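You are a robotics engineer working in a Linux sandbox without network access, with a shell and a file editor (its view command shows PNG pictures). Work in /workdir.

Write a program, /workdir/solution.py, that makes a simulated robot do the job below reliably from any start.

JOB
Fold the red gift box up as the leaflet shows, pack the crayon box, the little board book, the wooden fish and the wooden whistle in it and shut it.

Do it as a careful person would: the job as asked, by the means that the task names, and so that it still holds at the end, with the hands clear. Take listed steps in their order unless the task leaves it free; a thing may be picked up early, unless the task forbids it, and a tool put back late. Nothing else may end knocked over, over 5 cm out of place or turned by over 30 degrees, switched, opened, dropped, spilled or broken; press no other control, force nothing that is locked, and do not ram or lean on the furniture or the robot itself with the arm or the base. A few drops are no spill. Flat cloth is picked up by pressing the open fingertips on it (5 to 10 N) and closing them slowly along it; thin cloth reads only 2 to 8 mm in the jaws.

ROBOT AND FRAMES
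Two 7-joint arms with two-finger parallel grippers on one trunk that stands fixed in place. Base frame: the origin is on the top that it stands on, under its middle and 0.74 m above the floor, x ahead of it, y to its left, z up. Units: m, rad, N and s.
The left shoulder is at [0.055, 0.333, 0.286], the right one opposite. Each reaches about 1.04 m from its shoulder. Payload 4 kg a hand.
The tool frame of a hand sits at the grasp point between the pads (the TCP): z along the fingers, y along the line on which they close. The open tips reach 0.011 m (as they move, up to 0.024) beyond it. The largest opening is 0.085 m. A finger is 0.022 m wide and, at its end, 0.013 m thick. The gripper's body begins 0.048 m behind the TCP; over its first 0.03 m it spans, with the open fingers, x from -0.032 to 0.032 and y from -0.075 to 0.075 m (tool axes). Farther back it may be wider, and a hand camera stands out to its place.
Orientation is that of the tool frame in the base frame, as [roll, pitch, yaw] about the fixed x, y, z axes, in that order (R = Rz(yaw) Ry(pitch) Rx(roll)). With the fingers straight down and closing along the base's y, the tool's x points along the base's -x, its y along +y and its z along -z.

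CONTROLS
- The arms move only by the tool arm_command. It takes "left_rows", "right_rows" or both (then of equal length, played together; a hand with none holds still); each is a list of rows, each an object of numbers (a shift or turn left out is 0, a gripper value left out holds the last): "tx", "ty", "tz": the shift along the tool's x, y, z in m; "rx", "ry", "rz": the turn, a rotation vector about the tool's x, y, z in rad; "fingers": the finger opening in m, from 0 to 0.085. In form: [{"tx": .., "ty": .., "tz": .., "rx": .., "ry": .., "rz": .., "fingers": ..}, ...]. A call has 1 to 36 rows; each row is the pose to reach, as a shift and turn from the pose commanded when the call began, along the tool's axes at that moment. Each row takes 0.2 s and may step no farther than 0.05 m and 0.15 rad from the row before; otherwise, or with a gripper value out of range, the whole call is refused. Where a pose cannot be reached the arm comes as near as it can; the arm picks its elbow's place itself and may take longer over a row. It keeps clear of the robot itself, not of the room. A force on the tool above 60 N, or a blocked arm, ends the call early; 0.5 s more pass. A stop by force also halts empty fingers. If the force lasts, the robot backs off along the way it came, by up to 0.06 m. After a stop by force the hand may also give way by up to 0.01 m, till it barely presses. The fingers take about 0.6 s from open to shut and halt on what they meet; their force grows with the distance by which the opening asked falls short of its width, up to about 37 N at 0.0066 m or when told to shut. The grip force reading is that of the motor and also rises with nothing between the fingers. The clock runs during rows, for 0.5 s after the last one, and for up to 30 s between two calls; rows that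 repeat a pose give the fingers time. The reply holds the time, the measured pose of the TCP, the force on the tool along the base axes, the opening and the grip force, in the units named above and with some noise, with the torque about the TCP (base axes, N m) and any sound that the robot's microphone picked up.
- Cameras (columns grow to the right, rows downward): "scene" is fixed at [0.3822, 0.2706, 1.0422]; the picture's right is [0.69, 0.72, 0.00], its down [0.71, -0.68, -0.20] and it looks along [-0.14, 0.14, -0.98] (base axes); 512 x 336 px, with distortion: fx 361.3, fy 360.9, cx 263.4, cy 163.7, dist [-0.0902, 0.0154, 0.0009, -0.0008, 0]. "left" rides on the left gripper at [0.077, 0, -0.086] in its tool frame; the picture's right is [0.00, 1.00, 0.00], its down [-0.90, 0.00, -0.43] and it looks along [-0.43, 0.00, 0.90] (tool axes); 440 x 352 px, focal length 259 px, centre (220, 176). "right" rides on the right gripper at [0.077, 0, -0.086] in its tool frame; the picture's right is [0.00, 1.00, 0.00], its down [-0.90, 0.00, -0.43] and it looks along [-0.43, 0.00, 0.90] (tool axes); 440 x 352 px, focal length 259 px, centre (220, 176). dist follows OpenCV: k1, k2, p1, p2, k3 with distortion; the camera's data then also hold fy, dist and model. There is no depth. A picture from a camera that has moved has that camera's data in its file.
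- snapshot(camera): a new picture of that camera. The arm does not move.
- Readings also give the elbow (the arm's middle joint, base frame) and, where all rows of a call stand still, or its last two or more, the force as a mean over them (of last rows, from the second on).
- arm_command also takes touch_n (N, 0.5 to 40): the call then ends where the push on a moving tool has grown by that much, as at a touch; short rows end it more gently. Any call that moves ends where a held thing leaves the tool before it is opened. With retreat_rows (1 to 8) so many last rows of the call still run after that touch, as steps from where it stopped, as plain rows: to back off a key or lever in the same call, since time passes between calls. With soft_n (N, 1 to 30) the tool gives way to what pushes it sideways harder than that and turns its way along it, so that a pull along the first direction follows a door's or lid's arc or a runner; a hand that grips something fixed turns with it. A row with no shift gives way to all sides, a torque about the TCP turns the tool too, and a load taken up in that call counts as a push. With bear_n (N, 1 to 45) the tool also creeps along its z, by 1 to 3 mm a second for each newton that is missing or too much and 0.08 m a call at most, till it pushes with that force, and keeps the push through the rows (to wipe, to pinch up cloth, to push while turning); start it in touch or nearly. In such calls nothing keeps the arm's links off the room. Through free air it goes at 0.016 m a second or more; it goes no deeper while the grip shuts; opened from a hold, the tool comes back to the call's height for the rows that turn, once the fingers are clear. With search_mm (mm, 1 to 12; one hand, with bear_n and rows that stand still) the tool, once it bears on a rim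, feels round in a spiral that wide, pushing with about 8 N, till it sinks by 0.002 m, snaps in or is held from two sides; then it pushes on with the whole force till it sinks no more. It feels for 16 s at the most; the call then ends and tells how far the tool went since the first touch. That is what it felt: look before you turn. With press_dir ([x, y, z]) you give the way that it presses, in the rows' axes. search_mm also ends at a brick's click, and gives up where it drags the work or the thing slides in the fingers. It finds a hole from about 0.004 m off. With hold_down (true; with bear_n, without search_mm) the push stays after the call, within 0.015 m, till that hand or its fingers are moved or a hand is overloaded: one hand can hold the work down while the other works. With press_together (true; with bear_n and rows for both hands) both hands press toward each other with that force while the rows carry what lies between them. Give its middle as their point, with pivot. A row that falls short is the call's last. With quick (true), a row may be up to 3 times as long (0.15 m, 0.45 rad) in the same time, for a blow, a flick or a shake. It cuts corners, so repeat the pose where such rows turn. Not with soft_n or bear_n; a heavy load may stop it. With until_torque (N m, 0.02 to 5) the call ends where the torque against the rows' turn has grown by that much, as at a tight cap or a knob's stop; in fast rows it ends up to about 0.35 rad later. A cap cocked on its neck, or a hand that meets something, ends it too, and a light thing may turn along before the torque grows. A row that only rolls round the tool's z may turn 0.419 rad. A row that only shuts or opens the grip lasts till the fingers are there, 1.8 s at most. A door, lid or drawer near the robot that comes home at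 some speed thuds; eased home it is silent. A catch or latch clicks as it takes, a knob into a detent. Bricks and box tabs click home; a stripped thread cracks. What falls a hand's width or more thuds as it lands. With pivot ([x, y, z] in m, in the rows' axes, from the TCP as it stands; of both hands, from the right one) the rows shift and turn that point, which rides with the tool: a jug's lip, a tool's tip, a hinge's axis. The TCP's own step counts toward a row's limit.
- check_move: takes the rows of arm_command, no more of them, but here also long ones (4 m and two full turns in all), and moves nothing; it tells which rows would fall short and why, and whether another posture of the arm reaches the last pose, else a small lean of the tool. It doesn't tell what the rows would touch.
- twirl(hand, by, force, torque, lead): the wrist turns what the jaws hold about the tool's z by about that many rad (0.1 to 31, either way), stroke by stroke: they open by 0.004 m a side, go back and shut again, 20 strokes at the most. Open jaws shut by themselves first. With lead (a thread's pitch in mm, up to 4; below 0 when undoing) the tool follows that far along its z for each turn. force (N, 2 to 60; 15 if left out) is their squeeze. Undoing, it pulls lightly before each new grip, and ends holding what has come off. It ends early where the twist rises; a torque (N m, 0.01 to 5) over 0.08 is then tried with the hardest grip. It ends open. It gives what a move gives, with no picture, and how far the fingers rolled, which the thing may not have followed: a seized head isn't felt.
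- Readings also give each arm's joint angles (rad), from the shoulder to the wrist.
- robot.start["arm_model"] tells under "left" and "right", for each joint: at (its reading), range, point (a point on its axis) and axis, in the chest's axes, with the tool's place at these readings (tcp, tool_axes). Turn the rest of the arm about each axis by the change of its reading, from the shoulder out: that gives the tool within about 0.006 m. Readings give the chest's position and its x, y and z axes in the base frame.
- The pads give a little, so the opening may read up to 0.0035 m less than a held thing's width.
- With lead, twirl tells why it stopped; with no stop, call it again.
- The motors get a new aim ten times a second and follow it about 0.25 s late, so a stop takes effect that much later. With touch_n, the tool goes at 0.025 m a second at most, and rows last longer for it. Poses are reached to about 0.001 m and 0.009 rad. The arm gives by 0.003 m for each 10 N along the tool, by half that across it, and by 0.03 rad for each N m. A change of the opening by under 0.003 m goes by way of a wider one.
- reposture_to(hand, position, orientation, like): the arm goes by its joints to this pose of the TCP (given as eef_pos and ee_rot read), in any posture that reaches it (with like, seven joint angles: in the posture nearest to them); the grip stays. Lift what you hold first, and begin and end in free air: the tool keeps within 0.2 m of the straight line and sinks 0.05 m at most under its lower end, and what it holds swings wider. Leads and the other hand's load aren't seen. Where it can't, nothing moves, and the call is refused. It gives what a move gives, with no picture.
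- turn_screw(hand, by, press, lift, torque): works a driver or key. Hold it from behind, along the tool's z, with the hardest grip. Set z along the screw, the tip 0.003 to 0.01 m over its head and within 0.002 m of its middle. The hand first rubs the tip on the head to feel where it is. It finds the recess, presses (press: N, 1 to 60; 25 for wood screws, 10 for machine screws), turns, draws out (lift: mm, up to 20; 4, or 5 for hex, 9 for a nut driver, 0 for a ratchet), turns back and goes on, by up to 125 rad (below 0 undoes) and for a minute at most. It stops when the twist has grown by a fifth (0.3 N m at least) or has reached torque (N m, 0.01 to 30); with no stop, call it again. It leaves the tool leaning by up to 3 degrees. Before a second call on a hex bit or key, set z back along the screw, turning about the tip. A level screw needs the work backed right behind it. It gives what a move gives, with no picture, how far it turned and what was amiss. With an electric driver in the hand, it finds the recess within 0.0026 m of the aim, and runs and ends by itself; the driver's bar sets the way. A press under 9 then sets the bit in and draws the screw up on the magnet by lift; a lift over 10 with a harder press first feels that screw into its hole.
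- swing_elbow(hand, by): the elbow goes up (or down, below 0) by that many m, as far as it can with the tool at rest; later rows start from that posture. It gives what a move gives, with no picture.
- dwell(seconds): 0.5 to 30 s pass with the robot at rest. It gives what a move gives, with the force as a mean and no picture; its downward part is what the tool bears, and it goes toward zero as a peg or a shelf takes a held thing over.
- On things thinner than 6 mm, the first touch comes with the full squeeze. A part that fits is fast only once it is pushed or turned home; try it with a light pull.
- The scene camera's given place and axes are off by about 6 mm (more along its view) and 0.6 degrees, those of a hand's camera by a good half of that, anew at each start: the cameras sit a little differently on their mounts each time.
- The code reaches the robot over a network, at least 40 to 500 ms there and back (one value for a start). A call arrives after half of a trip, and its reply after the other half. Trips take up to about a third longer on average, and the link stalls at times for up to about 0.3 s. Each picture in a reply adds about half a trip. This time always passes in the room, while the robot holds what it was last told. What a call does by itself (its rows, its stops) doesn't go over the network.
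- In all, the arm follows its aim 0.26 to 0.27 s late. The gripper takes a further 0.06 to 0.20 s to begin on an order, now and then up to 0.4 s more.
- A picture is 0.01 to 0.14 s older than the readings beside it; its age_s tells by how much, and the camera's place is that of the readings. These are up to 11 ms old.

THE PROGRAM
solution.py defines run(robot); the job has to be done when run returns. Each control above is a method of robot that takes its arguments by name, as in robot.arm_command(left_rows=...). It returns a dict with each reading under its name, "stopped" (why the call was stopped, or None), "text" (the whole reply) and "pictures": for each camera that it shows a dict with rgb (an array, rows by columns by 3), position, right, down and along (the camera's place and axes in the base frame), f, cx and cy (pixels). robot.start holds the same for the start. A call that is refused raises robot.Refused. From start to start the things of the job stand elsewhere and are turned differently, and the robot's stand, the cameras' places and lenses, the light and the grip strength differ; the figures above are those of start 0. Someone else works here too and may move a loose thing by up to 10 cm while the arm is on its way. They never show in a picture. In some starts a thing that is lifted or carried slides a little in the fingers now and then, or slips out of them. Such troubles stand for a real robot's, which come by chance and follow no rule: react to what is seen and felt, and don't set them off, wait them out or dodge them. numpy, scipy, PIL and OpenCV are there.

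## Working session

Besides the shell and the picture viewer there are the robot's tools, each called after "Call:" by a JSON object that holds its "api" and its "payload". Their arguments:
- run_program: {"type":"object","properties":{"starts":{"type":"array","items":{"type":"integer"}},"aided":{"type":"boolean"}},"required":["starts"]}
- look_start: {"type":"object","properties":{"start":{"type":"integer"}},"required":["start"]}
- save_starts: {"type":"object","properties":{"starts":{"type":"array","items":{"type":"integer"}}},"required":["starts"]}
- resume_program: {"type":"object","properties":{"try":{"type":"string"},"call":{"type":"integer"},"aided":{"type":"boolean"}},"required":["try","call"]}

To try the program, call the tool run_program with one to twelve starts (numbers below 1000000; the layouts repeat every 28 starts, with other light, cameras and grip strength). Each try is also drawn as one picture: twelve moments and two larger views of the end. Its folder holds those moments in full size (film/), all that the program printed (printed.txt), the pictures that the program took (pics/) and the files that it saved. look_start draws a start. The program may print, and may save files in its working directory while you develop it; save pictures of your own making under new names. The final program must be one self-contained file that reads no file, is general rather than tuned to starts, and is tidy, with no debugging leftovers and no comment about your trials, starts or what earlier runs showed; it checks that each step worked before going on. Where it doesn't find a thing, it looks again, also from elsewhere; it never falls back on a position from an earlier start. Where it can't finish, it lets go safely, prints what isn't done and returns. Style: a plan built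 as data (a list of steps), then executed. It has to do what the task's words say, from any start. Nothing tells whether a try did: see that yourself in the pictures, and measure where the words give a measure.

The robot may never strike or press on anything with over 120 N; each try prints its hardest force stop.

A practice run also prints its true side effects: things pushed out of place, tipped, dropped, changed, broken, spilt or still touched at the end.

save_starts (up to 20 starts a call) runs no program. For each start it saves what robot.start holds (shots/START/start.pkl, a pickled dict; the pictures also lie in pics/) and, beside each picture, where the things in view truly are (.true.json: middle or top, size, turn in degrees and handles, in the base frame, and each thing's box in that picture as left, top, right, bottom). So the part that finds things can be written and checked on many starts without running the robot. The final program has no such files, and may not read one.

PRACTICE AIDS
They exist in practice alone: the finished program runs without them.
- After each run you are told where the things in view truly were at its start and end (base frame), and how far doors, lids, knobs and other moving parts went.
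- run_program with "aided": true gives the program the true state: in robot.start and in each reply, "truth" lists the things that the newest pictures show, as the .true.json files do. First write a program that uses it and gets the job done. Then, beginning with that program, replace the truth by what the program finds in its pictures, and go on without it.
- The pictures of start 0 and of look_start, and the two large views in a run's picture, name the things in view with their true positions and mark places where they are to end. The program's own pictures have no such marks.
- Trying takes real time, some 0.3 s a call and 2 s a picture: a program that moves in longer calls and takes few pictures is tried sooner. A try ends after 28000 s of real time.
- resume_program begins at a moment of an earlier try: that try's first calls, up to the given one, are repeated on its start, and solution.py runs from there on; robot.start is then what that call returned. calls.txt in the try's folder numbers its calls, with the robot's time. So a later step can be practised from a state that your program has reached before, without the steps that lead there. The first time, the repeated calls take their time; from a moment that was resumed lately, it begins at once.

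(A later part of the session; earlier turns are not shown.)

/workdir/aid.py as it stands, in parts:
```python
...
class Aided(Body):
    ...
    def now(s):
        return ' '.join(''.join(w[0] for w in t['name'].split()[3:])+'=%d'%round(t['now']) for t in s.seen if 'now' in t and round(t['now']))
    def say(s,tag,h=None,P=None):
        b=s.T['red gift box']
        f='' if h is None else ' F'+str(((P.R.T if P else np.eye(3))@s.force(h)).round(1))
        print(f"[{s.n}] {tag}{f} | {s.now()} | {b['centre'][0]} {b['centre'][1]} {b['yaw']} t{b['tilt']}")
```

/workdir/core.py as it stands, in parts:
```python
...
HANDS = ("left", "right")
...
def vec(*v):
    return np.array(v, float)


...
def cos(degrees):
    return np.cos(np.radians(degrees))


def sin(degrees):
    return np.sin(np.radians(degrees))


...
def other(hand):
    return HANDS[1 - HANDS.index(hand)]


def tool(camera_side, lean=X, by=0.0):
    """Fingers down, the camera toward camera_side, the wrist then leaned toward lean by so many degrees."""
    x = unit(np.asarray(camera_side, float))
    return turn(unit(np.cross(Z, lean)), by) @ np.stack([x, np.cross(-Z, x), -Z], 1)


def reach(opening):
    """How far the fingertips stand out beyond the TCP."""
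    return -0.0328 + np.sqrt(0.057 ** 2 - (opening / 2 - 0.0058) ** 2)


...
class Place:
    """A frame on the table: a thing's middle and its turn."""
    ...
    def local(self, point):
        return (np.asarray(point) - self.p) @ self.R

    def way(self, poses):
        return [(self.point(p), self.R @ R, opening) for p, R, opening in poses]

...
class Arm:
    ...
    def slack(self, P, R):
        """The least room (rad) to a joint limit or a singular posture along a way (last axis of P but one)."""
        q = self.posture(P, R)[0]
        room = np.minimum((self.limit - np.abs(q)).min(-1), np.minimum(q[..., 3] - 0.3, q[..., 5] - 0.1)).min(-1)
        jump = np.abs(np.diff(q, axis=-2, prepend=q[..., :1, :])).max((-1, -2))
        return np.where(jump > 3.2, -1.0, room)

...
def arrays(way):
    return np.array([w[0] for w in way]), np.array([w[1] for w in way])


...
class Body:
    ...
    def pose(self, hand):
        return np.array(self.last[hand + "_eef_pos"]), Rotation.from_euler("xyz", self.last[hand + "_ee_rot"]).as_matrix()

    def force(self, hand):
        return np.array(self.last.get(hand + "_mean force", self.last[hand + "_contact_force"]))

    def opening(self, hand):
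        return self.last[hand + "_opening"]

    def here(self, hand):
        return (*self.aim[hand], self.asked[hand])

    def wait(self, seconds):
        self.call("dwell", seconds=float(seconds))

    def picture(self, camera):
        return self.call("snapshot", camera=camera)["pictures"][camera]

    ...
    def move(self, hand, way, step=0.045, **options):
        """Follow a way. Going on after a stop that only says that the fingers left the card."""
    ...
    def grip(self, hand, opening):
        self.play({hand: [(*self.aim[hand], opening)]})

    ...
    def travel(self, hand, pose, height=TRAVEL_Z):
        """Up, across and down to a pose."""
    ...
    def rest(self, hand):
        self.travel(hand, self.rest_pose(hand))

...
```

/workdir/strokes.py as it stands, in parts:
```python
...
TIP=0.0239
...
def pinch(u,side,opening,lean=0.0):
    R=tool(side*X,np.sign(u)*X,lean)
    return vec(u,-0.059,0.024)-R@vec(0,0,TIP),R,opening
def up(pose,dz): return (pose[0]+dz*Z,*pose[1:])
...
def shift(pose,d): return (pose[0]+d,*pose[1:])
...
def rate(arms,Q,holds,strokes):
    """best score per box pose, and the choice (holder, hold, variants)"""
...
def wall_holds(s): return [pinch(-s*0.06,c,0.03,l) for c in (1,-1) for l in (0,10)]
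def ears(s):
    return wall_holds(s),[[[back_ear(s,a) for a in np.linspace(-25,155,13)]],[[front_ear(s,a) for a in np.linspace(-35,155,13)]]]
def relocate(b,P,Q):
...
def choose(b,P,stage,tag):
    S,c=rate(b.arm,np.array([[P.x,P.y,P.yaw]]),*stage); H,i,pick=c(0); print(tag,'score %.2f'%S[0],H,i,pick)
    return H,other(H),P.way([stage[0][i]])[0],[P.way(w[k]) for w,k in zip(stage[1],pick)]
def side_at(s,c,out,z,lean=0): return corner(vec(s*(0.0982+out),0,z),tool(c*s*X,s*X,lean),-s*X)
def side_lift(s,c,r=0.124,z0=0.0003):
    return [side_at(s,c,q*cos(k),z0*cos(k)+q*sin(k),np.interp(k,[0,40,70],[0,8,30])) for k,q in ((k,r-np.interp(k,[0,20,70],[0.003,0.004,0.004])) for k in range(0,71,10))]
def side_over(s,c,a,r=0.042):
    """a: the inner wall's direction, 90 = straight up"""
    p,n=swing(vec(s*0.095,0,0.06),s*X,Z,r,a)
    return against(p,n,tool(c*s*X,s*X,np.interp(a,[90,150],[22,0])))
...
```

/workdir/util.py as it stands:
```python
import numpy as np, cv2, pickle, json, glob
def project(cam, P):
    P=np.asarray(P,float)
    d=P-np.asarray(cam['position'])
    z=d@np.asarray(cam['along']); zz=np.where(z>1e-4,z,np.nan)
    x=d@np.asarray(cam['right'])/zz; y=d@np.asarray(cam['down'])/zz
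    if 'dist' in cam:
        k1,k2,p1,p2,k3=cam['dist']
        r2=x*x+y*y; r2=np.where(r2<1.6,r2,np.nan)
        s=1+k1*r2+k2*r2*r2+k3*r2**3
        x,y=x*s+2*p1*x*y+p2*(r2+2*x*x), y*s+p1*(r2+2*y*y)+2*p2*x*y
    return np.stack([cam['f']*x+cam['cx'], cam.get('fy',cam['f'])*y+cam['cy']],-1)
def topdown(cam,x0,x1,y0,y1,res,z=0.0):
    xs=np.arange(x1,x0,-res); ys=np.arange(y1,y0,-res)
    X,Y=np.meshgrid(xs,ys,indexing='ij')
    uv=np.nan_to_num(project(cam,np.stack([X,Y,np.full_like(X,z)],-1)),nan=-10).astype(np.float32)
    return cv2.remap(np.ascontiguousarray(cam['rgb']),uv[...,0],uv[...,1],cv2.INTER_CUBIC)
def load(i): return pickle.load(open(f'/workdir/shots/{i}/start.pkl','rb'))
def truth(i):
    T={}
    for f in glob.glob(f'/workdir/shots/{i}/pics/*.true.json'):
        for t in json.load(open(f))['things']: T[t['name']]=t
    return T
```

```bash
cd /workdir; sed -n '46,70p' runs/024_start24/calls.txt | tr '\n' ';'; python - <<'EOF'
s=open('/workdir/aid.py').read()
s=s.replace("    def say(s","""    def bw(s):
        for t in s.seen:
            if t['name'].endswith('back wall'): return t['now']
        for t in s.seen:
            if t['name'].endswith('box lid'): return round(float(np.degrees(np.arccos((s.P.local(t['pivot'])[1]-0.059)/0.059))))
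    def say(s""")
open('/workdir/aid.py','w').write(s)
EOF
cat > solution.py <<'EOF'
import sys; sys.path.insert(0,'/workdir')
from aid import *
from strokes import *
def run(robot):
    b=Aided(robot); P=b.P=Place(0.2695,-0.1392,-90); s=1
    b.picture('scene'); print('bw',b.bw()); b.wait(30); print('bw',b.bw())
    P=b.P=relocate(b,P,(0.31,-0.16,90)); b.picture('scene'); print('bw',b.bw())
    H,L,hp,ways=choose(b,P,ears(s),'ears')
    b.travel(H,hp); b.grip(H,0.0); way=ways[0]
    b.travel(L,shift(way[0],P.R@vec(s*0.03,0,0.01))); b.picture(H); print('bw',b.bw(),b.now())
    out=[]
    for w in way+[None]*3+way[:6:-1]+[shift(way[7],P.R@vec(s*0.03,0,0.02))]:
        b.move(L,[w]) if w else b.wait(3)
        out.append((b.T['right back ear']['now'],b.bw()))
    print(out); b.rest(L); print('bw',b.bw()); b.wait(30); print('bw',b.bw())
EOF
python mock.py -24
```

```text
46 137.7 s arm_command;47 163.4 s dwell;48 165.5 s arm_command;49 169.4 s arm_command;50 170.6 s arm_command;51 171.5 s arm_command;52 176.8 s arm_command;53 177.0 s snapshot;54 183.4 s arm_command;55 184.2 s arm_command;56 185.5 s arm_command;57 191.6 s arm_command;58 192.9 s arm_command;59 194.1 s arm_command;60 199.6 s arm_command;61 204.2 s arm_command;62 205.5 s arm_command;63 210.6 s arm_command;64 211.4 s arm_command;65 215.7 s arm_command;66 226.4 s dwell;67 228.7 s arm_command;68 232.6 s arm_command;69 235.8 s arm_command;70 246.5 s dwell;bw -0.0
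bw -0.0
bw -0.0
ears score 0.17 right 3 [0 0]
bw -0.0 
Traceback (most recent call last):
  File "/workdir/mock.py", line 39, in <module>
    with contextlib.redirect_stdout(f): runpy.run_path(sys.argv[2] if len(sys.argv)>2 else 'solution.py')['run'](m)
                                        ~~~~~~~~~~~~~~~~~~~~~~~~~~~~~~~~~~~~~~~~~~~~~~~~~~~~~~~~~~~~~~~~~~~~~~~~^^^
  File "solution.py", line 14, in run
    out.append((b.T['right back ear']['now'],b.bw()))
                ~~~^^^^^^^^^^^^^^^^^^
KeyError: 'right back ear'
```

Call:
{"api": "resume_program", "payload": {"try": "024_start24", "call": 53, "aided": true}}

```text
start 24: the program ran to its end; ended at 306 s after 38 calls; force stops 0; side effects: gift box front is still touched; picture: runs/026_start24/film.png
truly, at the start (base frame, m): red gift box middle [0.237, -0.106, 0.002], turned 101.0 degrees; crayon box middle [0.267, 0.136, 0.009], turned -35.0 degrees; red gift box inside top [0.234, -0.107, 0.003], turned 101.0 degrees; little board book middle [0.087, 0.101, 0.009], turned -121.0 degrees; wooden fish middle [0.274, 0.302, 0.009], turned 110.0 degrees; wooden whistle middle [-0.005, 0.179, 0.009], turned -171.0 degrees; red gift box front wall middle [0.324, -0.089, 0.002], turned to 0.0 degrees (shut 90.0, open 0.0); red gift box left front ear middle [0.347, -0.207, 0.002], turned to -0.0 degrees (shut 90.0, open 0.0); red gift box right front ear middle [0.299, 0.03, 0.002], turned to -0.0 degrees (shut 90.0, open 0.0); red gift box left outer wall middle [0.263, -0.231, 0.002], turned to -0.0 degrees (shut 90.0, open 0.0); red gift box left wall top middle [0.269, -0.264, 0.002], turned to 0.0 degrees (shut 90.0, open 0.0); red gift box right outer wall middle [0.212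, 0.02, 0.002], turned to -0.0 degrees (shut 90.0, open 0.0); red gift box left inner wall middle [0.276, -0.295, 0.002], turned to 0.0 degrees (shut 90.0, open 0.0); red gift box right wall top middle [0.206, 0.052, 0.002], turned to -0.0 degrees (shut 90.0, open 0.0); red gift box back wall middle [0.151, -0.123, 0.002], turned to -0.0 degrees (shut 90.0, open 0.0); red gift box right inner wall middle [0.199, 0.083, 0.002], turned to 0.0 degrees (shut 90.0, open 0.0)
truly, at the end (base frame, m): red gift box middle [0.309, -0.161, 0.002], turned 90.0 degrees; crayon box middle [0.267, 0.136, 0.009], turned -35.0 degrees; red gift box inside top [0.305, -0.161, 0.003], turned 90.0 degrees; little board book middle [0.087, 0.101, 0.009], turned -121.0 degrees; wooden fish middle [0.274, 0.302, 0.009], turned 110.0 degrees; wooden whistle middle [-0.005, 0.179, 0.009], turned -171.0 degrees; red gift box left front ear middle [0.372, -0.282, 0.03], turned to -9.9 degrees (shut 90.0, open 0.0); red gift box front wall middle [0.368, -0.161, 0.031], turned to 89.9 degrees (shut 90.0, open 0.0); red gift box left outer wall middle [0.309, -0.289, 0.002], turned to 0.4 degrees (shut 90.0, open 0.0); red gift box left wall top middle [0.309, -0.322, 0.002], turned to -0.5 degrees (shut 90.0, open 0.0); red gift box back wall middle [0.244, -0.161, 0.031], turned to 78.5 degrees (shut 90.0, open 0.0); red gift box left back ear middle [0.24, -0.282, 0.028], turned to -8.7 degrees (shut 90.0, open 0.0); red gift box left inner wall middle [0.309, -0.354, 0.002], turned to 0.5 degrees (shut 90.0, open 0.0); red gift box left lid wing middle [0.233, -0.27, 0.118], turned to 0.2 degrees (shut 90.0, open 0.0); red gift box lid middle [0.233, -0.161, 0.117], turned to 6.7 degrees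 (shut 90.0, open 0.0); red gift box right front ear middle [0.373, -0.04, 0.03], turned to -9.9 degrees (shut 90.0, open 0.0)
truly, parts that move: red gift box front wall turns from 90 (shut) to 0 (open) degrees: 0 at the start, 0 to 90.3 on the way, 89.9 at the end; red gift box left front ear turns from 90 (shut) to 0 (open) degrees: -0 at the start, -10 to -0 on the way, -9.9 at the end; red gift box right front ear turns from 90 (shut) to 0 (open) degrees: -0 at the start, -10 to -0 on the way, -9.9 at the end; red gift box left outer wall turns from 90 (shut) to 0 (open) degrees: -0 at the start, -0.7 to 0.5 on the way, 0.4 at the end; red gift box left wall top turns from 90 (shut) to 0 (open) degrees: 0 at the start, -0.7 to 0 on the way, -0.5 at the end; red gift box right outer wall turns from 90 (shut) to 0 (open) degrees: -0 at the start, -1.7 to 0.3 on the way, -0.1 at the end; red gift box left inner wall turns from 90 (shut) to 0 (open) degrees: 0 at the start, 0 to 0.9 on the way, 0.5 at the end; red gift box right wall top turns from 90 (shut) to 0 (open) degrees: -0 at the start, -0 to 1.5 on the way, 1 at the end
bw 88
bw 88
bw 83
ears score 0.17 right 3 [0 0]
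bw 80.8 lfe=-10 fw=90 rbe=-9 lwt=-1 bw=81
[(-3.4, 80.7), (7.5, 82.5), (14.5, None), (25.0, None), (34.3, None), (55.7, None), (75.3, None), (87.2, None), (99.6, 89.3), (112.5, 88.1), (125.4, 87.4), (136.6, 84.2), (147.0, 80.5), (147.0, 80.2), (147.0, 80.2), (147.0, 80.2), (147.7, 79.1), (133.4, 78.9), (122.3, 78.5), (111.0, 78.5), (98.5, 78.5), (88.5, None), (87.7, None)]
bw 78.5
bw 78.5
```

```bash
cd /workdir; python - <<'EOF'
s=open('/workdir/aid.py').read()
s=s.replace("(s.P.local(t['pivot'])[1]-0.059)","(np.linalg.norm(np.array(t['pivot'][:2])-s.T['red gift box']['centre'][:2])-0.059)")
open('/workdir/aid.py','w').write(s)
EOF
cat > solution.py <<'EOF'
import sys; sys.path.insert(0,'/workdir')
from aid import *
from strokes import *
def run(robot):
    b=Aided(robot); P=Place(0.2695,-0.1392,-90); s=1
    b.picture('scene'); log=lambda t:print(t,b.bw(),b.T['lid']['now'],b.T['red gift box']['tilt'],end='; ')
    Q=(0.31,-0.16,90)
    n=2+int(abs(Q[2]-P.yaw)/15); T=np.linspace([P.x,P.y,P.yaw],Q,n); path=[Place(*q) for q in T]
    opts=[(float(b.arm[h].slack(*arrays([q.way([pinch(u,s,0)])[0] for q in path]))),h,u,s) for h in HANDS for u in (-.035,.035) for s in (1,-1)]
    sl,h,u,s=max(opts); print(sl,h,u,s); log('0')
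    b.travel(h,up(P.way([pinch(u,s,0.035)])[0],0.24)); log('over')
    b.move(h,P.way([pinch(u,s,0.035)])); log('down'); b.grip(h,0.0); log('grip')
    for q in path:
        b.move(h,[up(q.way([pinch(u,s,0)])[0],0.0003)],step=0.02); log(round(q.yaw))
    b.grip(h,0.03); log('open'); b.move(h,[up(b.here(h),0.08)]); log('up'); b.move(h,[up(b.here(h),0.16)]); log('up'); b.rest(h); log('rest')
EOF
```

```text
(no output)
```

Call:
{"api": "resume_program", "payload": {"try": "024_start24", "call": 53, "aided": true}}

```text
start 24: the program ran to its end; ended at 210 s after 22 calls; force stops 0; side effects: none; picture: runs/027_start24/film.png
truly, at the start (base frame, m): red gift box middle [0.237, -0.106, 0.002], turned 101.0 degrees; crayon box middle [0.267, 0.136, 0.009], turned -35.0 degrees; red gift box inside top [0.234, -0.107, 0.003], turned 101.0 degrees; little board book middle [0.087, 0.101, 0.009], turned -121.0 degrees; wooden fish middle [0.274, 0.302, 0.009], turned 110.0 degrees; wooden whistle middle [-0.005, 0.179, 0.009], turned -171.0 degrees; red gift box front wall middle [0.324, -0.089, 0.002], turned to 0.0 degrees (shut 90.0, open 0.0); red gift box left front ear middle [0.347, -0.207, 0.002], turned to -0.0 degrees (shut 90.0, open 0.0); red gift box right front ear middle [0.299, 0.03, 0.002], turned to -0.0 degrees (shut 90.0, open 0.0); red gift box left outer wall middle [0.263, -0.231, 0.002], turned to -0.0 degrees (shut 90.0, open 0.0); red gift box left wall top middle [0.269, -0.264, 0.002], turned to 0.0 degrees (shut 90.0, open 0.0); red gift box right outer wall middle [0.212, 0.02, 0.002], turned to -0.0 degrees (shut 90.0, open 0.0); red gift box left inner wall middle [0.276, -0.295, 0.002], turned to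 0.0 degrees (shut 90.0, open 0.0); red gift box right wall top middle [0.206, 0.052, 0.002], turned to -0.0 degrees (shut 90.0, open 0.0); red gift box back wall middle [0.151, -0.123, 0.002], turned to -0.0 degrees (shut 90.0, open 0.0); red gift box right inner wall middle [0.199, 0.083, 0.002], turned to 0.0 degrees (shut 90.0, open 0.0)
truly, at the end (base frame, m): red gift box middle [0.309, -0.161, 0.002], turned 90.0 degrees; crayon box middle [0.267, 0.136, 0.009], turned -35.0 degrees; red gift box inside top [0.305, -0.161, 0.003], turned 90.0 degrees; little board book middle [0.087, 0.101, 0.009], turned -121.0 degrees; wooden fish middle [0.274, 0.302, 0.009], turned 110.0 degrees; wooden whistle middle [-0.005, 0.179, 0.009], turned -171.0 degrees; red gift box left lid wing middle [0.233, -0.27, 0.118], turned to 0.2 degrees (shut 90.0, open 0.0); red gift box left inner wall middle [0.308, -0.354, 0.002], turned to 0.5 degrees (shut 90.0, open 0.0); red gift box left wall top middle [0.308, -0.322, 0.002], turned to -0.6 degrees (shut 90.0, open 0.0); red gift box left front ear middle [0.374, -0.282, 0.029], turned to -10.0 degrees (shut 90.0, open 0.0); red gift box tuck flap middle [0.227, -0.161, 0.2], turned to 0.8 degrees (shut 90.0, open 0.0); red gift box left back ear middle [0.24, -0.282, 0.028], turned to -8.7 degrees (shut 90.0, open 0.0); red gift box left outer wall middle [0.308, -0.289, 0.002], turned to 0.3 degrees (shut 90.0, open 0.0); red gift box lid middle [0.234, -0.161, 0.117], turned to 6.6 degrees (shut 90.0, open 0.0); small candle middle [0.185, -0.805, 0.036], turned 90.0 degrees; red gift box front wall middle [0.37, -0.162, 0.031], turned to 86.3 degrees (shut 90.0, open 0.0)
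truly, parts that move: red gift box front wall turns from 90 (shut) to 0 (open) degrees: 0 at the start, 0 to 90.2 on the way, 86.3 at the end; red gift box left front ear turns from 90 (shut) to 0 (open) degrees: -0 at the start, -10 to -0 on the way, -10 at the end; red gift box right front ear turns from 90 (shut) to 0 (open) degrees: -0 at the start, -10 to -0 on the way, -10 at the end; red gift box left outer wall turns from 90 (shut) to 0 (open) degrees: -0 at the start, -0 to 0.3 on the way, 0.3 at the end; red gift box left wall top turns from 90 (shut) to 0 (open) degrees: 0 at the start, -0.6 to 0 on the way, -0.6 at the end; red gift box right outer wall turns from 90 (shut) to 0 (open) degrees: -0 at the start, -0 to 0.2 on the way, 0.2 at the end; red gift box left inner wall turns from 90 (shut) to 0 (open) degrees: 0 at the start, 0 to 0.5 on the way, 0.5 at the end; red gift box right wall top turns from 90 (shut) to 0 (open) degrees: -0 at the start, -0 to -0 on the way, 0 at the end
0.5093126093384379 left 0.035 1
0 86 6.7 0; over 86.7 6.7 0; down 86.7 6.7 0; grip 85.0 6.7 0; -90 84.2 6.7 0; -76 83.3 6.7 0; -62 81.7 6.7 0; -48 81.0 6.7 0; -35 80.6 6.7 0; -21 80.3 6.7 0; -7 80.1 6.7 0; 7 80.0 6.6 0; 21 79.9 6.6 0; 35 79.7 6.6 0; 48 79.6 6.6 0; 62 79.5 6.6 0; 76 79.2 6.6 0; 90 78.9 6.6 0; open 78.8 6.6 0; up 78.8 6.6 0; up 78.8 6.6 0; rest 78 6.6 0;
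```

```bash
cd /workdir
cat >> strokes.py <<'EOF'
def jaws(s,inner,outer,z,v=-0.015):
    o=outer-inner
    return vec(s*(inner+outer)/2,v,z+reach(o)),tool(-Y),o
def roll(s):
    return [jaws(s,*w) for w in ((.058,.058,.068),(.058,.075,.068),(.058,.092,.068),(.058,.108,.068),(.058,.108,.055),(.058,.1005,.046),(.06,.1005,.032),(.067,.1005,.024),(.076,.1,.02),(.083,.1,.018))]+[jaws(s,.0947,.0947,.017)]
EOF
cat > solution.py <<'EOF'
import sys; sys.path.insert(0,'/workdir')
from aid import *
from strokes import *
def run(robot):
    b=Aided(robot); P=Place(0.3098,-0.1588,150); s=-1; L='right'
    b.asked[L]=0.0; b.picture(L)
    for k,w in enumerate(roll(s)):
        b.move(L,P.way([w]),step=0.02); b.say('%d o=%.4f g=%.0f'%(k,b.opening(L),b.last[L+'_finger_force']),L,P)
    b.wait(2); b.say('shut %.4f'%b.opening(L),L,P)
    b.grip(L,0.03); b.say('open',L,P); b.move(L,[up(b.here(L),0.12)]); b.picture(L); b.say('free',L,P)
EOF
python mock.py -24
```

```text
calls 16
```

Call:
{"api": "resume_program", "payload": {"try": "025_start24", "call": 124, "aided": true}}

```text
start 24: the program ran to its end; ended at 401 s after 16 calls; force stops 0; side effects: gift box front is still touched; picture: runs/028_start24/film.png
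truly, at the start (base frame, m): red gift box middle [0.237, -0.106, 0.002], turned 101.0 degrees; crayon box middle [0.267, 0.136, 0.009], turned -35.0 degrees; red gift box inside top [0.234, -0.107, 0.003], turned 101.0 degrees; little board book middle [0.087, 0.101, 0.009], turned -121.0 degrees; wooden fish middle [0.274, 0.302, 0.009], turned 110.0 degrees; wooden whistle middle [-0.005, 0.179, 0.009], turned -171.0 degrees; red gift box front wall middle [0.324, -0.089, 0.002], turned to 0.0 degrees (shut 90.0, open 0.0); red gift box left front ear middle [0.347, -0.207, 0.002], turned to -0.0 degrees (shut 90.0, open 0.0); red gift box right front ear middle [0.299, 0.03, 0.002], turned to -0.0 degrees (shut 90.0, open 0.0); red gift box left outer wall middle [0.263, -0.231, 0.002], turned to -0.0 degrees (shut 90.0, open 0.0); red gift box left wall top middle [0.269, -0.264, 0.002], turned to 0.0 degrees (shut 90.0, open 0.0); red gift box right outer wall middle [0.212, 0.02, 0.002], turned to -0.0 degrees (shut 90.0, open 0.0); red gift box left inner wall middle [0.276, -0.295, 0.002], turned to 0.0 degrees (shut 90.0, open 0.0); red gift box right wall top middle [0.206, 0.052, 0.002], turned to -0.0 degrees (shut 90.0, open 0.0); red gift box back wall middle [0.151, -0.123, 0.002], turned to -0.0 degrees (shut 90.0, open 0.0); red gift box right inner wall middle [0.199, 0.083, 0.002], turned to 0.0 degrees (shut 90.0, open 0.0)
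truly, at the end (base frame, m): red gift box middle [0.31, -0.159, 0.002], turned 150.0 degrees; crayon box middle [0.267, 0.136, 0.009], turned -35.0 degrees; red gift box inside top [0.308, -0.162, 0.003], turned 150.0 degrees; little board book middle [0.087, 0.101, 0.009], turned -121.0 degrees; wooden fish middle [0.274, 0.302, 0.009], turned 110.0 degrees; wooden whistle middle [-0.005, 0.179, 0.009], turned -171.0 degrees; red gift box right front ear middle [0.244, -0.083, 0.03], turned to 88.9 degrees (shut 90.0, open 0.0); red gift box front wall middle [0.34, -0.107, 0.031], turned to 89.8 degrees (shut 90.0, open 0.0); red gift box left lid wing middle [0.371, -0.272, 0.119], turned to 0.1 degrees (shut 90.0, open 0.0); red gift box left inner wall middle [0.404, -0.212, 0.066], turned to 63.3 degrees (shut 90.0, open 0.0); red gift box right outer wall middle [0.199, -0.095, 0.002], turned to 0.2 degrees (shut 90.0, open 0.0); red gift box right back ear middle [0.21, -0.144, 0.033], turned to 89.5 degrees (shut 90.0, open 0.0); red gift box left wall top middle [0.428, -0.225, 0.051], turned to 42.9 degrees (shut 90.0, open 0.0); red gift box tuck flap middle [0.276, -0.219, 0.201], turned to 0.7 degrees (shut 90.0, open 0.0); red gift box left front ear middle [0.41, -0.177, 0.03], turned to 88.2 degrees (shut 90.0, open 0.0); red gift box lid middle [0.277, -0.218, 0.117], turned to 6.3 degrees (shut 90.0, open 0.0)
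truly, parts that move: red gift box front wall turns from 90 (shut) to 0 (open) degrees: 0 at the start, 0 to 89.9 on the way, 89.8 at the end; red gift box left front ear turns from 90 (shut) to 0 (open) degrees: -0 at the start, -0 to 90.1 on the way, 88.2 at the end; red gift box right front ear turns from 90 (shut) to 0 (open) degrees: -0 at the start, -0 to 89 on the way, 88.9 at the end; red gift box left outer wall turns from 90 (shut) to 0 (open) degrees: -0 at the start, -0 to 90.5 on the way, 88.9 at the end; red gift box left wall top turns from 90 (shut) to 0 (open) degrees: 0 at the start, -0.5 to 77.2 on the way, 42.9 at the end; red gift box right outer wall turns from 90 (shut) to 0 (open) degrees: -0 at the start, -0 to 0.3 on the way, 0.2 at the end; red gift box left inner wall turns from 90 (shut) to 0 (open) degrees: 0 at the start, 0 to 111.8 on the way, 63.3 at the end; red gift box right wall top turns from 90 (shut) to 0 (open) degrees: -0 at the start, -0 to 0.8 on the way, 0.7 at the end
[2] 0 o=0.0002 g=27 F[-0.3 -0.1  1.6] | liw=14 rfe=89 lwt=75 fw=90 lfe=89 low=87 lbe=93 rbe=90 | 0.31 -0.159 150.0 t0
[3] 1 o=0.0169 g=0 F[ 0.3 -1.1  2. ] | liw=12 rfe=89 lwt=74 fw=90 low=88 lfe=89 lbe=95 rbe=90 | 0.31 -0.159 150.0 t0
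[4] 2 o=0.0340 g=0 F[-0.7 -0.3  1.8] | liw=12 lwt=77 rfe=89 low=87 fw=90 lfe=89 lbe=93 rbe=90 | 0.311 -0.159 150.0 t0
[5] 3 o=0.0502 g=0 F[-0.2 -0.4  1.9] | liw=12 lwt=77 rfe=89 low=86 lfe=89 fw=90 lbe=91 rbe=90 | 0.31 -0.159 150.0 t0
[6] 4 o=0.0502 g=1 F[1.1 0.7 3.1] | lwt=70 liw=34 rfe=89 low=88 lfe=89 fw=90 lbe=93 rbe=90 | 0.311 -0.159 150.0 t0
[7] 5 o=0.0425 g=1 F[-0.4  1.4  3.3] | lwt=68 liw=47 rfe=89 low=90 lfe=90 lbe=97 fw=90 rbe=90 | 0.311 -0.158 151.0 t0
[8] 6 o=0.0415 g=2 F[-0.5 -0.4  2.6] | liw=65 lwt=68 low=90 lfe=90 rfe=89 lbe=93 fw=90 rbe=90 | 0.31 -0.159 150.0 t0
[9] 7 o=0.0374 g=0 F[-0.1 -0.5  1.2] | liw=77 lwt=68 low=89 lfe=90 rfe=89 lbe=90 fw=90 rbe=90 | 0.31 -0.159 150.0 t0
[10] 8 o=0.0273 g=0 F[1.1 1.  2. ] | liw=91 low=89 lwt=67 lfe=90 rfe=89 lbe=89 fw=90 rbe=90 | 0.311 -0.159 150.0 t0
[11] 9 o=0.0155 g=3 F[-0.3 -0.7  3.1] | liw=105 low=89 lfe=90 lwt=67 rfe=89 lbe=90 fw=90 rbe=90 | 0.31 -0.158 150.0 t0
[12] 10 o=0.0094 g=33 F[-1.8  0.9  4.3] | liw=112 low=90 lfe=90 lwt=68 rfe=89 lbe=90 fw=90 rbe=90 | 0.31 -0.159 150.0 t0
[13] shut 0.0094 F[-1.   1.1  3.6] | liw=112 low=90 lfe=90 lwt=68 rfe=89 lbe=90 fw=90 rbe=90 | 0.31 -0.159 150.0 t0
[14] open F[0.5 0.2 1.2] | liw=99 low=89 lfe=90 lwt=65 rfe=89 lbe=89 fw=90 rbe=90 | 0.311 -0.159 150.0 t0
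[16] free F[ 0.1 -0.9 -0.4] | rfe=89 fw=90 liw=63 rbe=90 lwt=43 rwt=1 tf=1 l=6 | 0.31 -0.159 150.0 t0
```

```bash
cd /workdir; cat > solution.py <<'EOF'
import sys; sys.path.insert(0,'/workdir')
from aid import *
from strokes import *
def run(robot):
    b=Aided(robot); P=Place(0.3098,-0.1588,150); s=-1; L='right'
    b.asked[L]=0.0
    b.move(L,P.way([jaws(s,.0947,.0947,.019)])); b.say('shut',L,P)
    for z in (.016,.013,.010,.007,.004,.001):
        b.move(L,P.way([jaws(s,.0947,.0947,z)]),step=0.002); b.say('z %.3f %.4f o=%.4f'%(z,b.pose(L)[0][2]-TIP,b.opening(L)),L,P)
    b.move(L,P.way([jaws(s,.08,.11,.02)])); b.say('open',L,P); b.move(L,[up(b.here(L),0.12)]); b.picture(L); b.say('free',L,P)
EOF
python mock.py -24
```

```text
calls 10
```

Call:
{"api": "resume_program", "payload": {"try": "028_start24", "call": 135, "aided": true}}

```text
start 24: the program ran to its end; ended at 405 s after 10 calls; force stops 0; side effects: gift box front is still touched; picture: runs/029_start24/film.png
truly, at the start (base frame, m): red gift box middle [0.237, -0.106, 0.002], turned 101.0 degrees; crayon box middle [0.267, 0.136, 0.009], turned -35.0 degrees; red gift box inside top [0.234, -0.107, 0.003], turned 101.0 degrees; little board book middle [0.087, 0.101, 0.009], turned -121.0 degrees; wooden fish middle [0.274, 0.302, 0.009], turned 110.0 degrees; wooden whistle middle [-0.005, 0.179, 0.009], turned -171.0 degrees; red gift box front wall middle [0.324, -0.089, 0.002], turned to 0.0 degrees (shut 90.0, open 0.0); red gift box left front ear middle [0.347, -0.207, 0.002], turned to -0.0 degrees (shut 90.0, open 0.0); red gift box right front ear middle [0.299, 0.03, 0.002], turned to -0.0 degrees (shut 90.0, open 0.0); red gift box left outer wall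 middle [0.263, -0.231, 0.002], turned to -0.0 degrees (shut 90.0, open 0.0); red gift box left wall top middle [0.269, -0.264, 0.002], turned to 0.0 degrees (shut 90.0, open 0.0); red gift box right outer wall middle [0.212, 0.02, 0.002], turned to -0.0 degrees (shut 90.0, open 0.0); red gift box left inner wall middle [0.276, -0.295, 0.002], turned to 0.0 degrees (shut 90.0, open 0.0); red gift box right wall top middle [0.206, 0.052, 0.002], turned to -0.0 degrees (shut 90.0, open 0.0); red gift box back wall middle [0.151, -0.123, 0.002], turned to -0.0 degrees (shut 90.0, open 0.0); red gift box right inner wall middle [0.199, 0.083, 0.002], turned to 0.0 degrees (shut 90.0, open 0.0)
truly, at the end (base frame, m): red gift box middle [0.31, -0.158, 0.002], turned 150.0 degrees; crayon box middle [0.267, 0.136, 0.009], turned -35.0 degrees; red gift box inside top [0.308, -0.162, 0.004], turned 150.0 degrees; little board book middle [0.087, 0.101, 0.009], turned -121.0 degrees; wooden fish middle [0.274, 0.302, 0.009], turned 110.0 degrees; wooden whistle middle [-0.005, 0.179, 0.009], turned -171.0 degrees; red gift box right front ear middle [0.243, -0.082, 0.03], turned to 88.9 degrees (shut 90.0, open 0.0); red gift box front wall middle [0.339, -0.107, 0.031], turned to 90.4 degrees (shut 90.0, open 0.0); red gift box left lid wing middle [0.373, -0.268, 0.119], turned to 0.1 degrees (shut 90.0, open 0.0); red gift box right outer wall middle [0.199, -0.095, 0.003], turned to 0.2 degrees (shut 90.0, open 0.0); red gift box right back ear middle [0.21, -0.142, 0.034], turned to 89.5 degrees (shut 90.0, open 0.0); red gift box left wall top middle [0.393, -0.205, 0.061], turned to 78.4 degrees (shut 90.0, open 0.0); red gift box tuck flap middle [0.279, -0.214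, 0.202], turned to 0.7 degrees (shut 90.0, open 0.0); red gift box left inner wall middle [0.39, -0.203, 0.033], turned to 100.8 degrees (shut 90.0, open 0.0); red gift box lid middle [0.278, -0.215, 0.119], turned to 6.4 degrees (shut 90.0, open 0.0); red gift box left outer wall middle [0.396, -0.207, 0.031], turned to 89.6 degrees (shut 90.0, open 0.0)
truly, parts that move: red gift box front wall turns from 90 (shut) to 0 (open) degrees: 0 at the start, 0 to 90.5 on the way, 90.4 at the end; red gift box left front ear turns from 90 (shut) to 0 (open) degrees: -0 at the start, -0 to 90 on the way, 89.5 at the end; red gift box right front ear turns from 90 (shut) to 0 (open) degrees: -0 at the start, -0 to 88.9 on the way, 88.9 at the end; red gift box left outer wall turns from 90 (shut) to 0 (open) degrees: -0 at the start, -0 to 90.4 on the way, 89.6 at the end; red gift box left wall top turns from 90 (shut) to 0 (open) degrees: 0 at the start, 0 to 79.6 on the way, 78.4 at the end; red gift box right outer wall turns from 90 (shut) to 0 (open) degrees: -0 at the start, -0 to 0.3 on the way, 0.2 at the end; red gift box left inner wall turns from 90 (shut) to 0 (open) degrees: 0 at the start, 0 to 111.3 on the way, 100.8 at the end; red gift box right wall top turns from 90 (shut) to 0 (open) degrees: -0 at the start, -0 to 0.7 on the way, 0.7 at the end
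[1] shut F[0.3 0.2 9.8] | liw=111 low=90 lwt=69 lfe=90 rfe=89 lbe=90 fw=90 rbe=90 | 0.309 -0.158 150.0 t0
[2] z 0.016 0.0209 o=0.0093 F[ 2.   1.5 16.6] | liw=111 low=90 lwt=69 lfe=90 rfe=89 lbe=90 fw=90 rbe=90 | 0.309 -0.158 150.0 t1
[3] z 0.013 0.0207 o=0.0093 F[ 3.   1.5 24.1] | liw=111 low=90 lwt=69 lfe=90 rfe=89 lbe=90 fw=90 rbe=90 | 0.309 -0.158 150.0 t1
[4] z 0.010 0.0206 o=0.0093 F[ 3.8  2.3 29.5] | liw=111 low=90 lwt=69 lfe=90 rfe=89 lbe=90 fw=90 rbe=90 | 0.309 -0.158 150.0 t1
[5] z 0.007 0.0205 o=0.0093 F[ 3.5  4.  36.2] | liw=110 low=90 lwt=70 lfe=90 rfe=89 lbe=90 fw=90 rbe=90 | 0.309 -0.158 150.0 t1
[6] z 0.004 0.0194 o=0.0094 F[ 3.6  6.1 41. ] | liw=105 low=90 lwt=75 lfe=90 rfe=89 lbe=90 fw=90 rbe=90 | 0.31 -0.158 150.0 t1
SOUND heard: click, click
[7] z 0.001 0.0169 o=0.0094 F[ 3.5  3.9 41.9] | liw=101 low=90 lfe=90 lwt=80 rfe=89 lbe=90 fw=90 rbe=90 | 0.31 -0.158 150.0 t2
[8] open F[-0.2 -0.2 -0.4] | liw=101 low=90 lwt=78 lfe=90 rfe=89 lbe=90 fw=90 rbe=90 | 0.31 -0.158 150.0 t1
[10] free F[-0.2  0.7  1.2] | rfe=89 fw=90 rbe=90 lwt=78 tf=1 liw=101 l=6 low=90 | 0.31 -0.158 150.0 t1
```

```bash
cd /workdir
python - <<'EOF'
s=open('strokes.py').read()
s=s[:s.index('def jaws')]+'''def jaws(s,inner,outer,z,v=0.028,lean=45):
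    o=outer-inner; R=tool(-Y,-Y,lean)
    return vec(s*(inner+outer)/2,v,z+0.011*sin(lean))-R[:,2]*reach(o),R,o
def roll(s):
    return [jaws(s,*w) for w in ((.058,.058,.068),(.058,.075,.068),(.058,.092,.068),(.058,.108,.068),(.058,.108,.055),(.058,.1005,.046),(.06,.1005,.032),(.069,.1005,.026),(.078,.1,.026),(.085,.1,.026))]+[jaws(s,.091,.0985,.026)]
'''
open('strokes.py','w').write(s)
EOF
cat > solution.py <<'EOF'
import sys; sys.path.insert(0,'/workdir')
from aid import *
from strokes import *
def run(robot):
    b=Aided(robot); P=Place(0.3098,-0.1588,150); s=-1; L='right'
    b.asked[L]=0.0; b.picture(L); print(b.arm[L].slack(*arrays(P.way(roll(s)))))
    for k,w in enumerate(roll(s)):
        b.move(L,P.way([w]),step=0.02)
        if k in (0,3,6,8,10): b.say('%d o=%.4f g=%.0f'%(k,b.opening(L),b.last[L+'_finger_force']),L,P)
    for z in np.arange(.023,.004,-.003):
        b.move(L,P.way([jaws(s,.091,.0985,z)]),step=0.002); p,R=b.pose(L); b.say('z %.3f %.4f o=%.4f'%(z,(p+R@vec(.011,0,TIP))[2],b.opening(L)),L,P)
        if b.force(L)[2]>38: break
    b.move(L,P.way([jaws(s,.08,.11,.028)])); b.move(L,[up(b.here(L),0.12)]); b.picture(L); b.say('free',L,P)
EOF
python mock.py -24 | head -5
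```

```text
0.6093327259747292

calls 22
```

Call:
{"api": "resume_program", "payload": {"try": "025_start24", "call": 124, "aided": true}}

```text
start 24: the program ran to its end; ended at 406 s after 22 calls; force stops 0; side effects: gift box front is still touched; picture: runs/030_start24/film.png
truly, at the start (base frame, m): red gift box middle [0.237, -0.106, 0.002], turned 101.0 degrees; crayon box middle [0.267, 0.136, 0.009], turned -35.0 degrees; red gift box inside top [0.234, -0.107, 0.003], turned 101.0 degrees; little board book middle [0.087, 0.101, 0.009], turned -121.0 degrees; wooden fish middle [0.274, 0.302, 0.009], turned 110.0 degrees; wooden whistle middle [-0.005, 0.179, 0.009], turned -171.0 degrees; red gift box front wall middle [0.324, -0.089, 0.002], turned to 0.0 degrees (shut 90.0, open 0.0); red gift box left front ear middle [0.347, -0.207, 0.002], turned to -0.0 degrees (shut 90.0, open 0.0); red gift box right front ear middle [0.299, 0.03, 0.002], turned to -0.0 degrees (shut 90.0, open 0.0); red gift box left outer wall middle [0.263, -0.231, 0.002], turned to -0.0 degrees (shut 90.0, open 0.0); red gift box left wall top middle [0.269, -0.264, 0.002], turned to 0.0 degrees (shut 90.0, open 0.0); red gift box right outer wall middle [0.212, 0.02, 0.002], turned to -0.0 degrees (shut 90.0, open 0.0); red gift box left inner wall middle [0.276, -0.295, 0.002], turned to 0.0 degrees (shut 90.0, open 0.0); red gift box right wall top middle [0.206, 0.052, 0.002], turned to -0.0 degrees (shut 90.0, open 0.0); red gift box back wall middle [0.151, -0.123, 0.002], turned to -0.0 degrees (shut 90.0, open 0.0); red gift box right inner wall middle [0.199, 0.083, 0.002], turned to 0.0 degrees (shut 90.0, open 0.0)
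truly, at the end (base frame, m): red gift box middle [0.31, -0.159, 0.002], turned 150.0 degrees; crayon box middle [0.267, 0.136, 0.009], turned -35.0 degrees; red gift box inside top [0.309, -0.162, 0.003], turned 150.0 degrees; little board book middle [0.087, 0.101, 0.009], turned -121.0 degrees; wooden fish middle [0.274, 0.302, 0.009], turned 110.0 degrees; wooden whistle middle [-0.005, 0.179, 0.009], turned -171.0 degrees; red gift box right front ear middle [0.244, -0.083, 0.03], turned to 88.9 degrees (shut 90.0, open 0.0); red gift box front wall middle [0.34, -0.107, 0.031], turned to 89.8 degrees (shut 90.0, open 0.0); red gift box left lid wing middle [0.372, -0.27, 0.119], turned to 0.1 degrees (shut 90.0, open 0.0); red gift box right outer wall middle [0.199, -0.096, 0.002], turned to 0.2 degrees (shut 90.0, open 0.0); red gift box right back ear middle [0.21, -0.143, 0.033], turned to 89.5 degrees (shut 90.0, open 0.0); red gift box tuck flap middle [0.278, -0.217, 0.201], turned to 0.7 degrees (shut 90.0, open 0.0); red gift box left wall top middle [0.393, -0.206, 0.062], turned to 73.5 degrees (shut 90.0, open 0.0); red gift box lid middle [0.278, -0.217, 0.118], turned to 6.4 degrees (shut 90.0, open 0.0); red gift box back wall middle [0.28, -0.213, 0.031], turned to 83.2 degrees (shut 90.0, open 0.0); red gift box left inner wall middle [0.39, -0.204, 0.033], turned to 105.5 degrees (shut 90.0, open 0.0)
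truly, parts that move: red gift box front wall turns from 90 (shut) to 0 (open) degrees: 0 at the start, 0 to 90.2 on the way, 89.8 at the end; red gift box left front ear turns from 90 (shut) to 0 (open) degrees: -0 at the start, -0 to 90 on the way, 89.5 at the end; red gift box right front ear turns from 90 (shut) to 0 (open) degrees: -0 at the start, -0 to 88.9 on the way, 88.9 at the end; red gift box left outer wall turns from 90 (shut) to 0 (open) degrees: -0 at the start, -0 to 90.4 on the way, 89.7 at the end; red gift box left wall top turns from 90 (shut) to 0 (open) degrees: 0 at the start, 0 to 75.6 on the way, 73.5 at the end; red gift box right outer wall turns from 90 (shut) to 0 (open) degrees: -0 at the start, -0 to 0.3 on the way, 0.2 at the end; red gift box left inner wall turns from 90 (shut) to 0 (open) degrees: 0 at the start, 0 to 111.2 on the way, 105.5 at the end; red gift box right wall top turns from 90 (shut) to 0 (open) degrees: -0 at the start, -0 to 0.7 on the way, 0.7 at the end
0.609463581477774
[2] 0 o=0.0002 g=27 F[-0.3 -0.5  1.5] | liw=12 rfe=89 lwt=72 fw=90 lbe=98 low=90 lfe=90 l=6 | 0.31 -0.159 150.0 t0
[5] 3 o=0.0502 g=0 F[-0.3 -1.   1.5] | liw=11 lwt=75 rfe=89 lbe=93 low=88 fw=90 lfe=89 rbe=90 | 0.31 -0.159 150.0 t0
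[8] 6 o=0.0391 g=1 F[0.  0.  4.1] | lwt=71 liw=64 low=90 lbe=94 rfe=89 lfe=90 fw=90 bw=81 | 0.311 -0.159 150.0 t0
[10] 8 o=0.0226 g=2 F[-1.2  0.7  1.4] | lwt=71 liw=89 low=90 lbe=91 rfe=89 lfe=90 fw=90 rbe=90 | 0.31 -0.159 150.0 t0
[12] 10 o=0.0097 g=13 F[-2.9  1.7  1.3] | lwt=69 liw=111 low=90 lbe=90 rfe=89 lfe=90 fw=90 rbe=90 | 0.31 -0.158 150.0 t0
[13] z 0.023 0.0259 o=0.0097 F[0.3 1.8 6.8] | lwt=69 liw=111 low=90 lbe=90 rfe=89 lfe=90 fw=90 rbe=90 | 0.31 -0.158 150.0 t0
[14] z 0.020 0.0258 o=0.0097 F[-1.3  1.3 14.4] | lwt=69 liw=111 low=90 lbe=90 rfe=89 lfe=90 fw=90 rbe=90 | 0.31 -0.158 150.0 t0
[15] z 0.017 0.0251 o=0.0094 F[ 0.6  1.5 18. ] | lwt=70 liw=110 low=90 lbe=90 rfe=89 lfe=90 fw=90 rbe=90 | 0.31 -0.158 150.0 t0
[16] z 0.014 0.0227 o=0.0094 F[-1.1 -0.2 18.6] | liw=108 lwt=72 low=90 lbe=90 rfe=89 lfe=90 fw=90 rbe=90 | 0.31 -0.158 150.0 t0
[17] z 0.011 0.0196 o=0.0094 F[-1.4  0.1 19.6] | liw=107 low=90 lwt=73 lbe=90 rfe=89 lfe=90 fw=90 rbe=90 | 0.31 -0.158 150.0 t0
[18] z 0.008 0.0169 o=0.0094 F[-0.9  0.1 19.1] | liw=106 low=90 lwt=74 lbe=90 rfe=89 lfe=90 fw=90 rbe=90 | 0.31 -0.158 150.0 t0
[19] z 0.005 0.0134 o=0.0094 F[-2.1  1.  19.2] | liw=105 low=90 lbe=90 lwt=75 rfe=89 lfe=90 fw=90 rbe=90 | 0.31 -0.158 150.0 t0
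[22] free F[-1.3 -0.1  0.8] | rfe=89 fw=90 rbe=90 tf=1 lwt=74 l=6 bw=83 liw=106 | 0.31 -0.159 150.0 t0
```

```bash
cd /workdir
python - <<'EOF'
s=open('strokes.py').read()
s=s[:s.index('def jaws')]+'''def jaws(s,inner,outer,z,v=-0.015):
    o=outer-inner
    return vec(s*(inner+outer)/2,v,z+reach(o)),tool(-Y),o
def roll(s):
    return [jaws(s,*w) for w in ((.058,.058,.068),(.058,.075,.068),(.058,.092,.068),(.058,.108,.068),(.058,.108,.055),(.058,.1005,.046),(.06,.1005,.034),(.069,.1005,.03),(.078,.1,.03),(.085,.1,.03),(.092,.0975,.03))]
def seat(s,z): return vec(s*0.094,-0.012,z+TIP),tool(-Y),0.0
def side_up(s,c):
    return [side_at(s,c,0.102*cos(k),0.102*sin(k),30) for k in (70,80)]+[side_over(s,c,a) for a in range(95,171,15)]
def side(s):
    return wall_holds(s),[[side_lift(s,c)+side_up(s,c)+roll(s) for c in (1,-1)]]
'''
open('strokes.py','w').write(s)
EOF
cat > solution.py <<'EOF'
import sys; sys.path.insert(0,'/workdir')
from aid import *
from strokes import *
def press(b,L,P,s):
    b.move(L,P.way([seat(s,0.09)])); b.move(L,P.way([seat(s,0.066)]))
    for z in (0.059,0.055,0.051):
        b.move(L,P.way([seat(s,z)]),step=0.003); b.say('seat',L,P)
    b.move(L,P.way([seat(s,0.09)])); b.say('free',L,P)
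def run(robot):
    b=Aided(robot); P=Place(0.3098,-0.1588,150); s=-1; L='right'; H='left'
    b.asked[H]=0.0
    press(b,L,P,s)
    b.rest(L); b.grip(H,0.03); b.rest(H)
    P=relocate(b,P,(0.31,-0.16,90)); s=1
    S,c=rate(b.arm,np.array([[P.x,P.y,P.yaw]]),*side(s)); H,i,pick=c(0); L=other(H); c=(1,-1)[pick[0]]; print('side',S,H,i,c)
    b.travel(H,P.way([wall_holds(s)[i]])[0]); b.grip(H,0.0); b.move(H,[up(b.here(H),-0.002)]); b.say('pinch',H,P)
    b.travel(L,P.way([side_at(s,c,0.134,0.015)])[0])
    st=b.move(L,P.way([side_at(s,c,0.134,-0.008)]),step=0.004,touch_n=3); z0=b.pose(L)[0][2]-TIP+0.0003
    b.move(L,P.way([side_at(s,c,0.114,z0)]),step=0.002,touch_n=2); r=abs(P.local(b.pose(L)[0])[0])-0.0982-0.011; b.say('edge %.4f %.4f'%(r,z0),L,P)
    b.move(L,P.way(side_lift(s,c,r,z0)+side_up(s,c)),step=0.02); b.picture(L); b.say('up',L,P)
    b.move(L,P.way(roll(s)),step=0.01); b.wait(0.5); b.say('o=%.4f g=%.0f'%(b.opening(L),b.last[L+'_finger_force']),L,P)
    b.move(L,P.way([jaws(s,.092,.0975,.004)]),step=0.003); b.say('slid %.4f'%(b.pose(L)[0][2]-TIP),L,P)
    b.move(L,P.way([jaws(s,.08,.11,.02)])); b.move(L,[up(b.here(L),0.07)]); b.say('free',L,P)
    press(b,L,P,s)
    b.rest(L); b.grip(H,0.03); b.rest(H); b.picture('scene'); b.say('rest')
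EOF
python mock.py -24 | head
```

```text
side [0.2061] right 3 1
   !! call 24 left slack 0.43 gap 0.005 q [ 0.98  0.71 -0.    1.74  0.    0.69 -0.98]

calls 38
```

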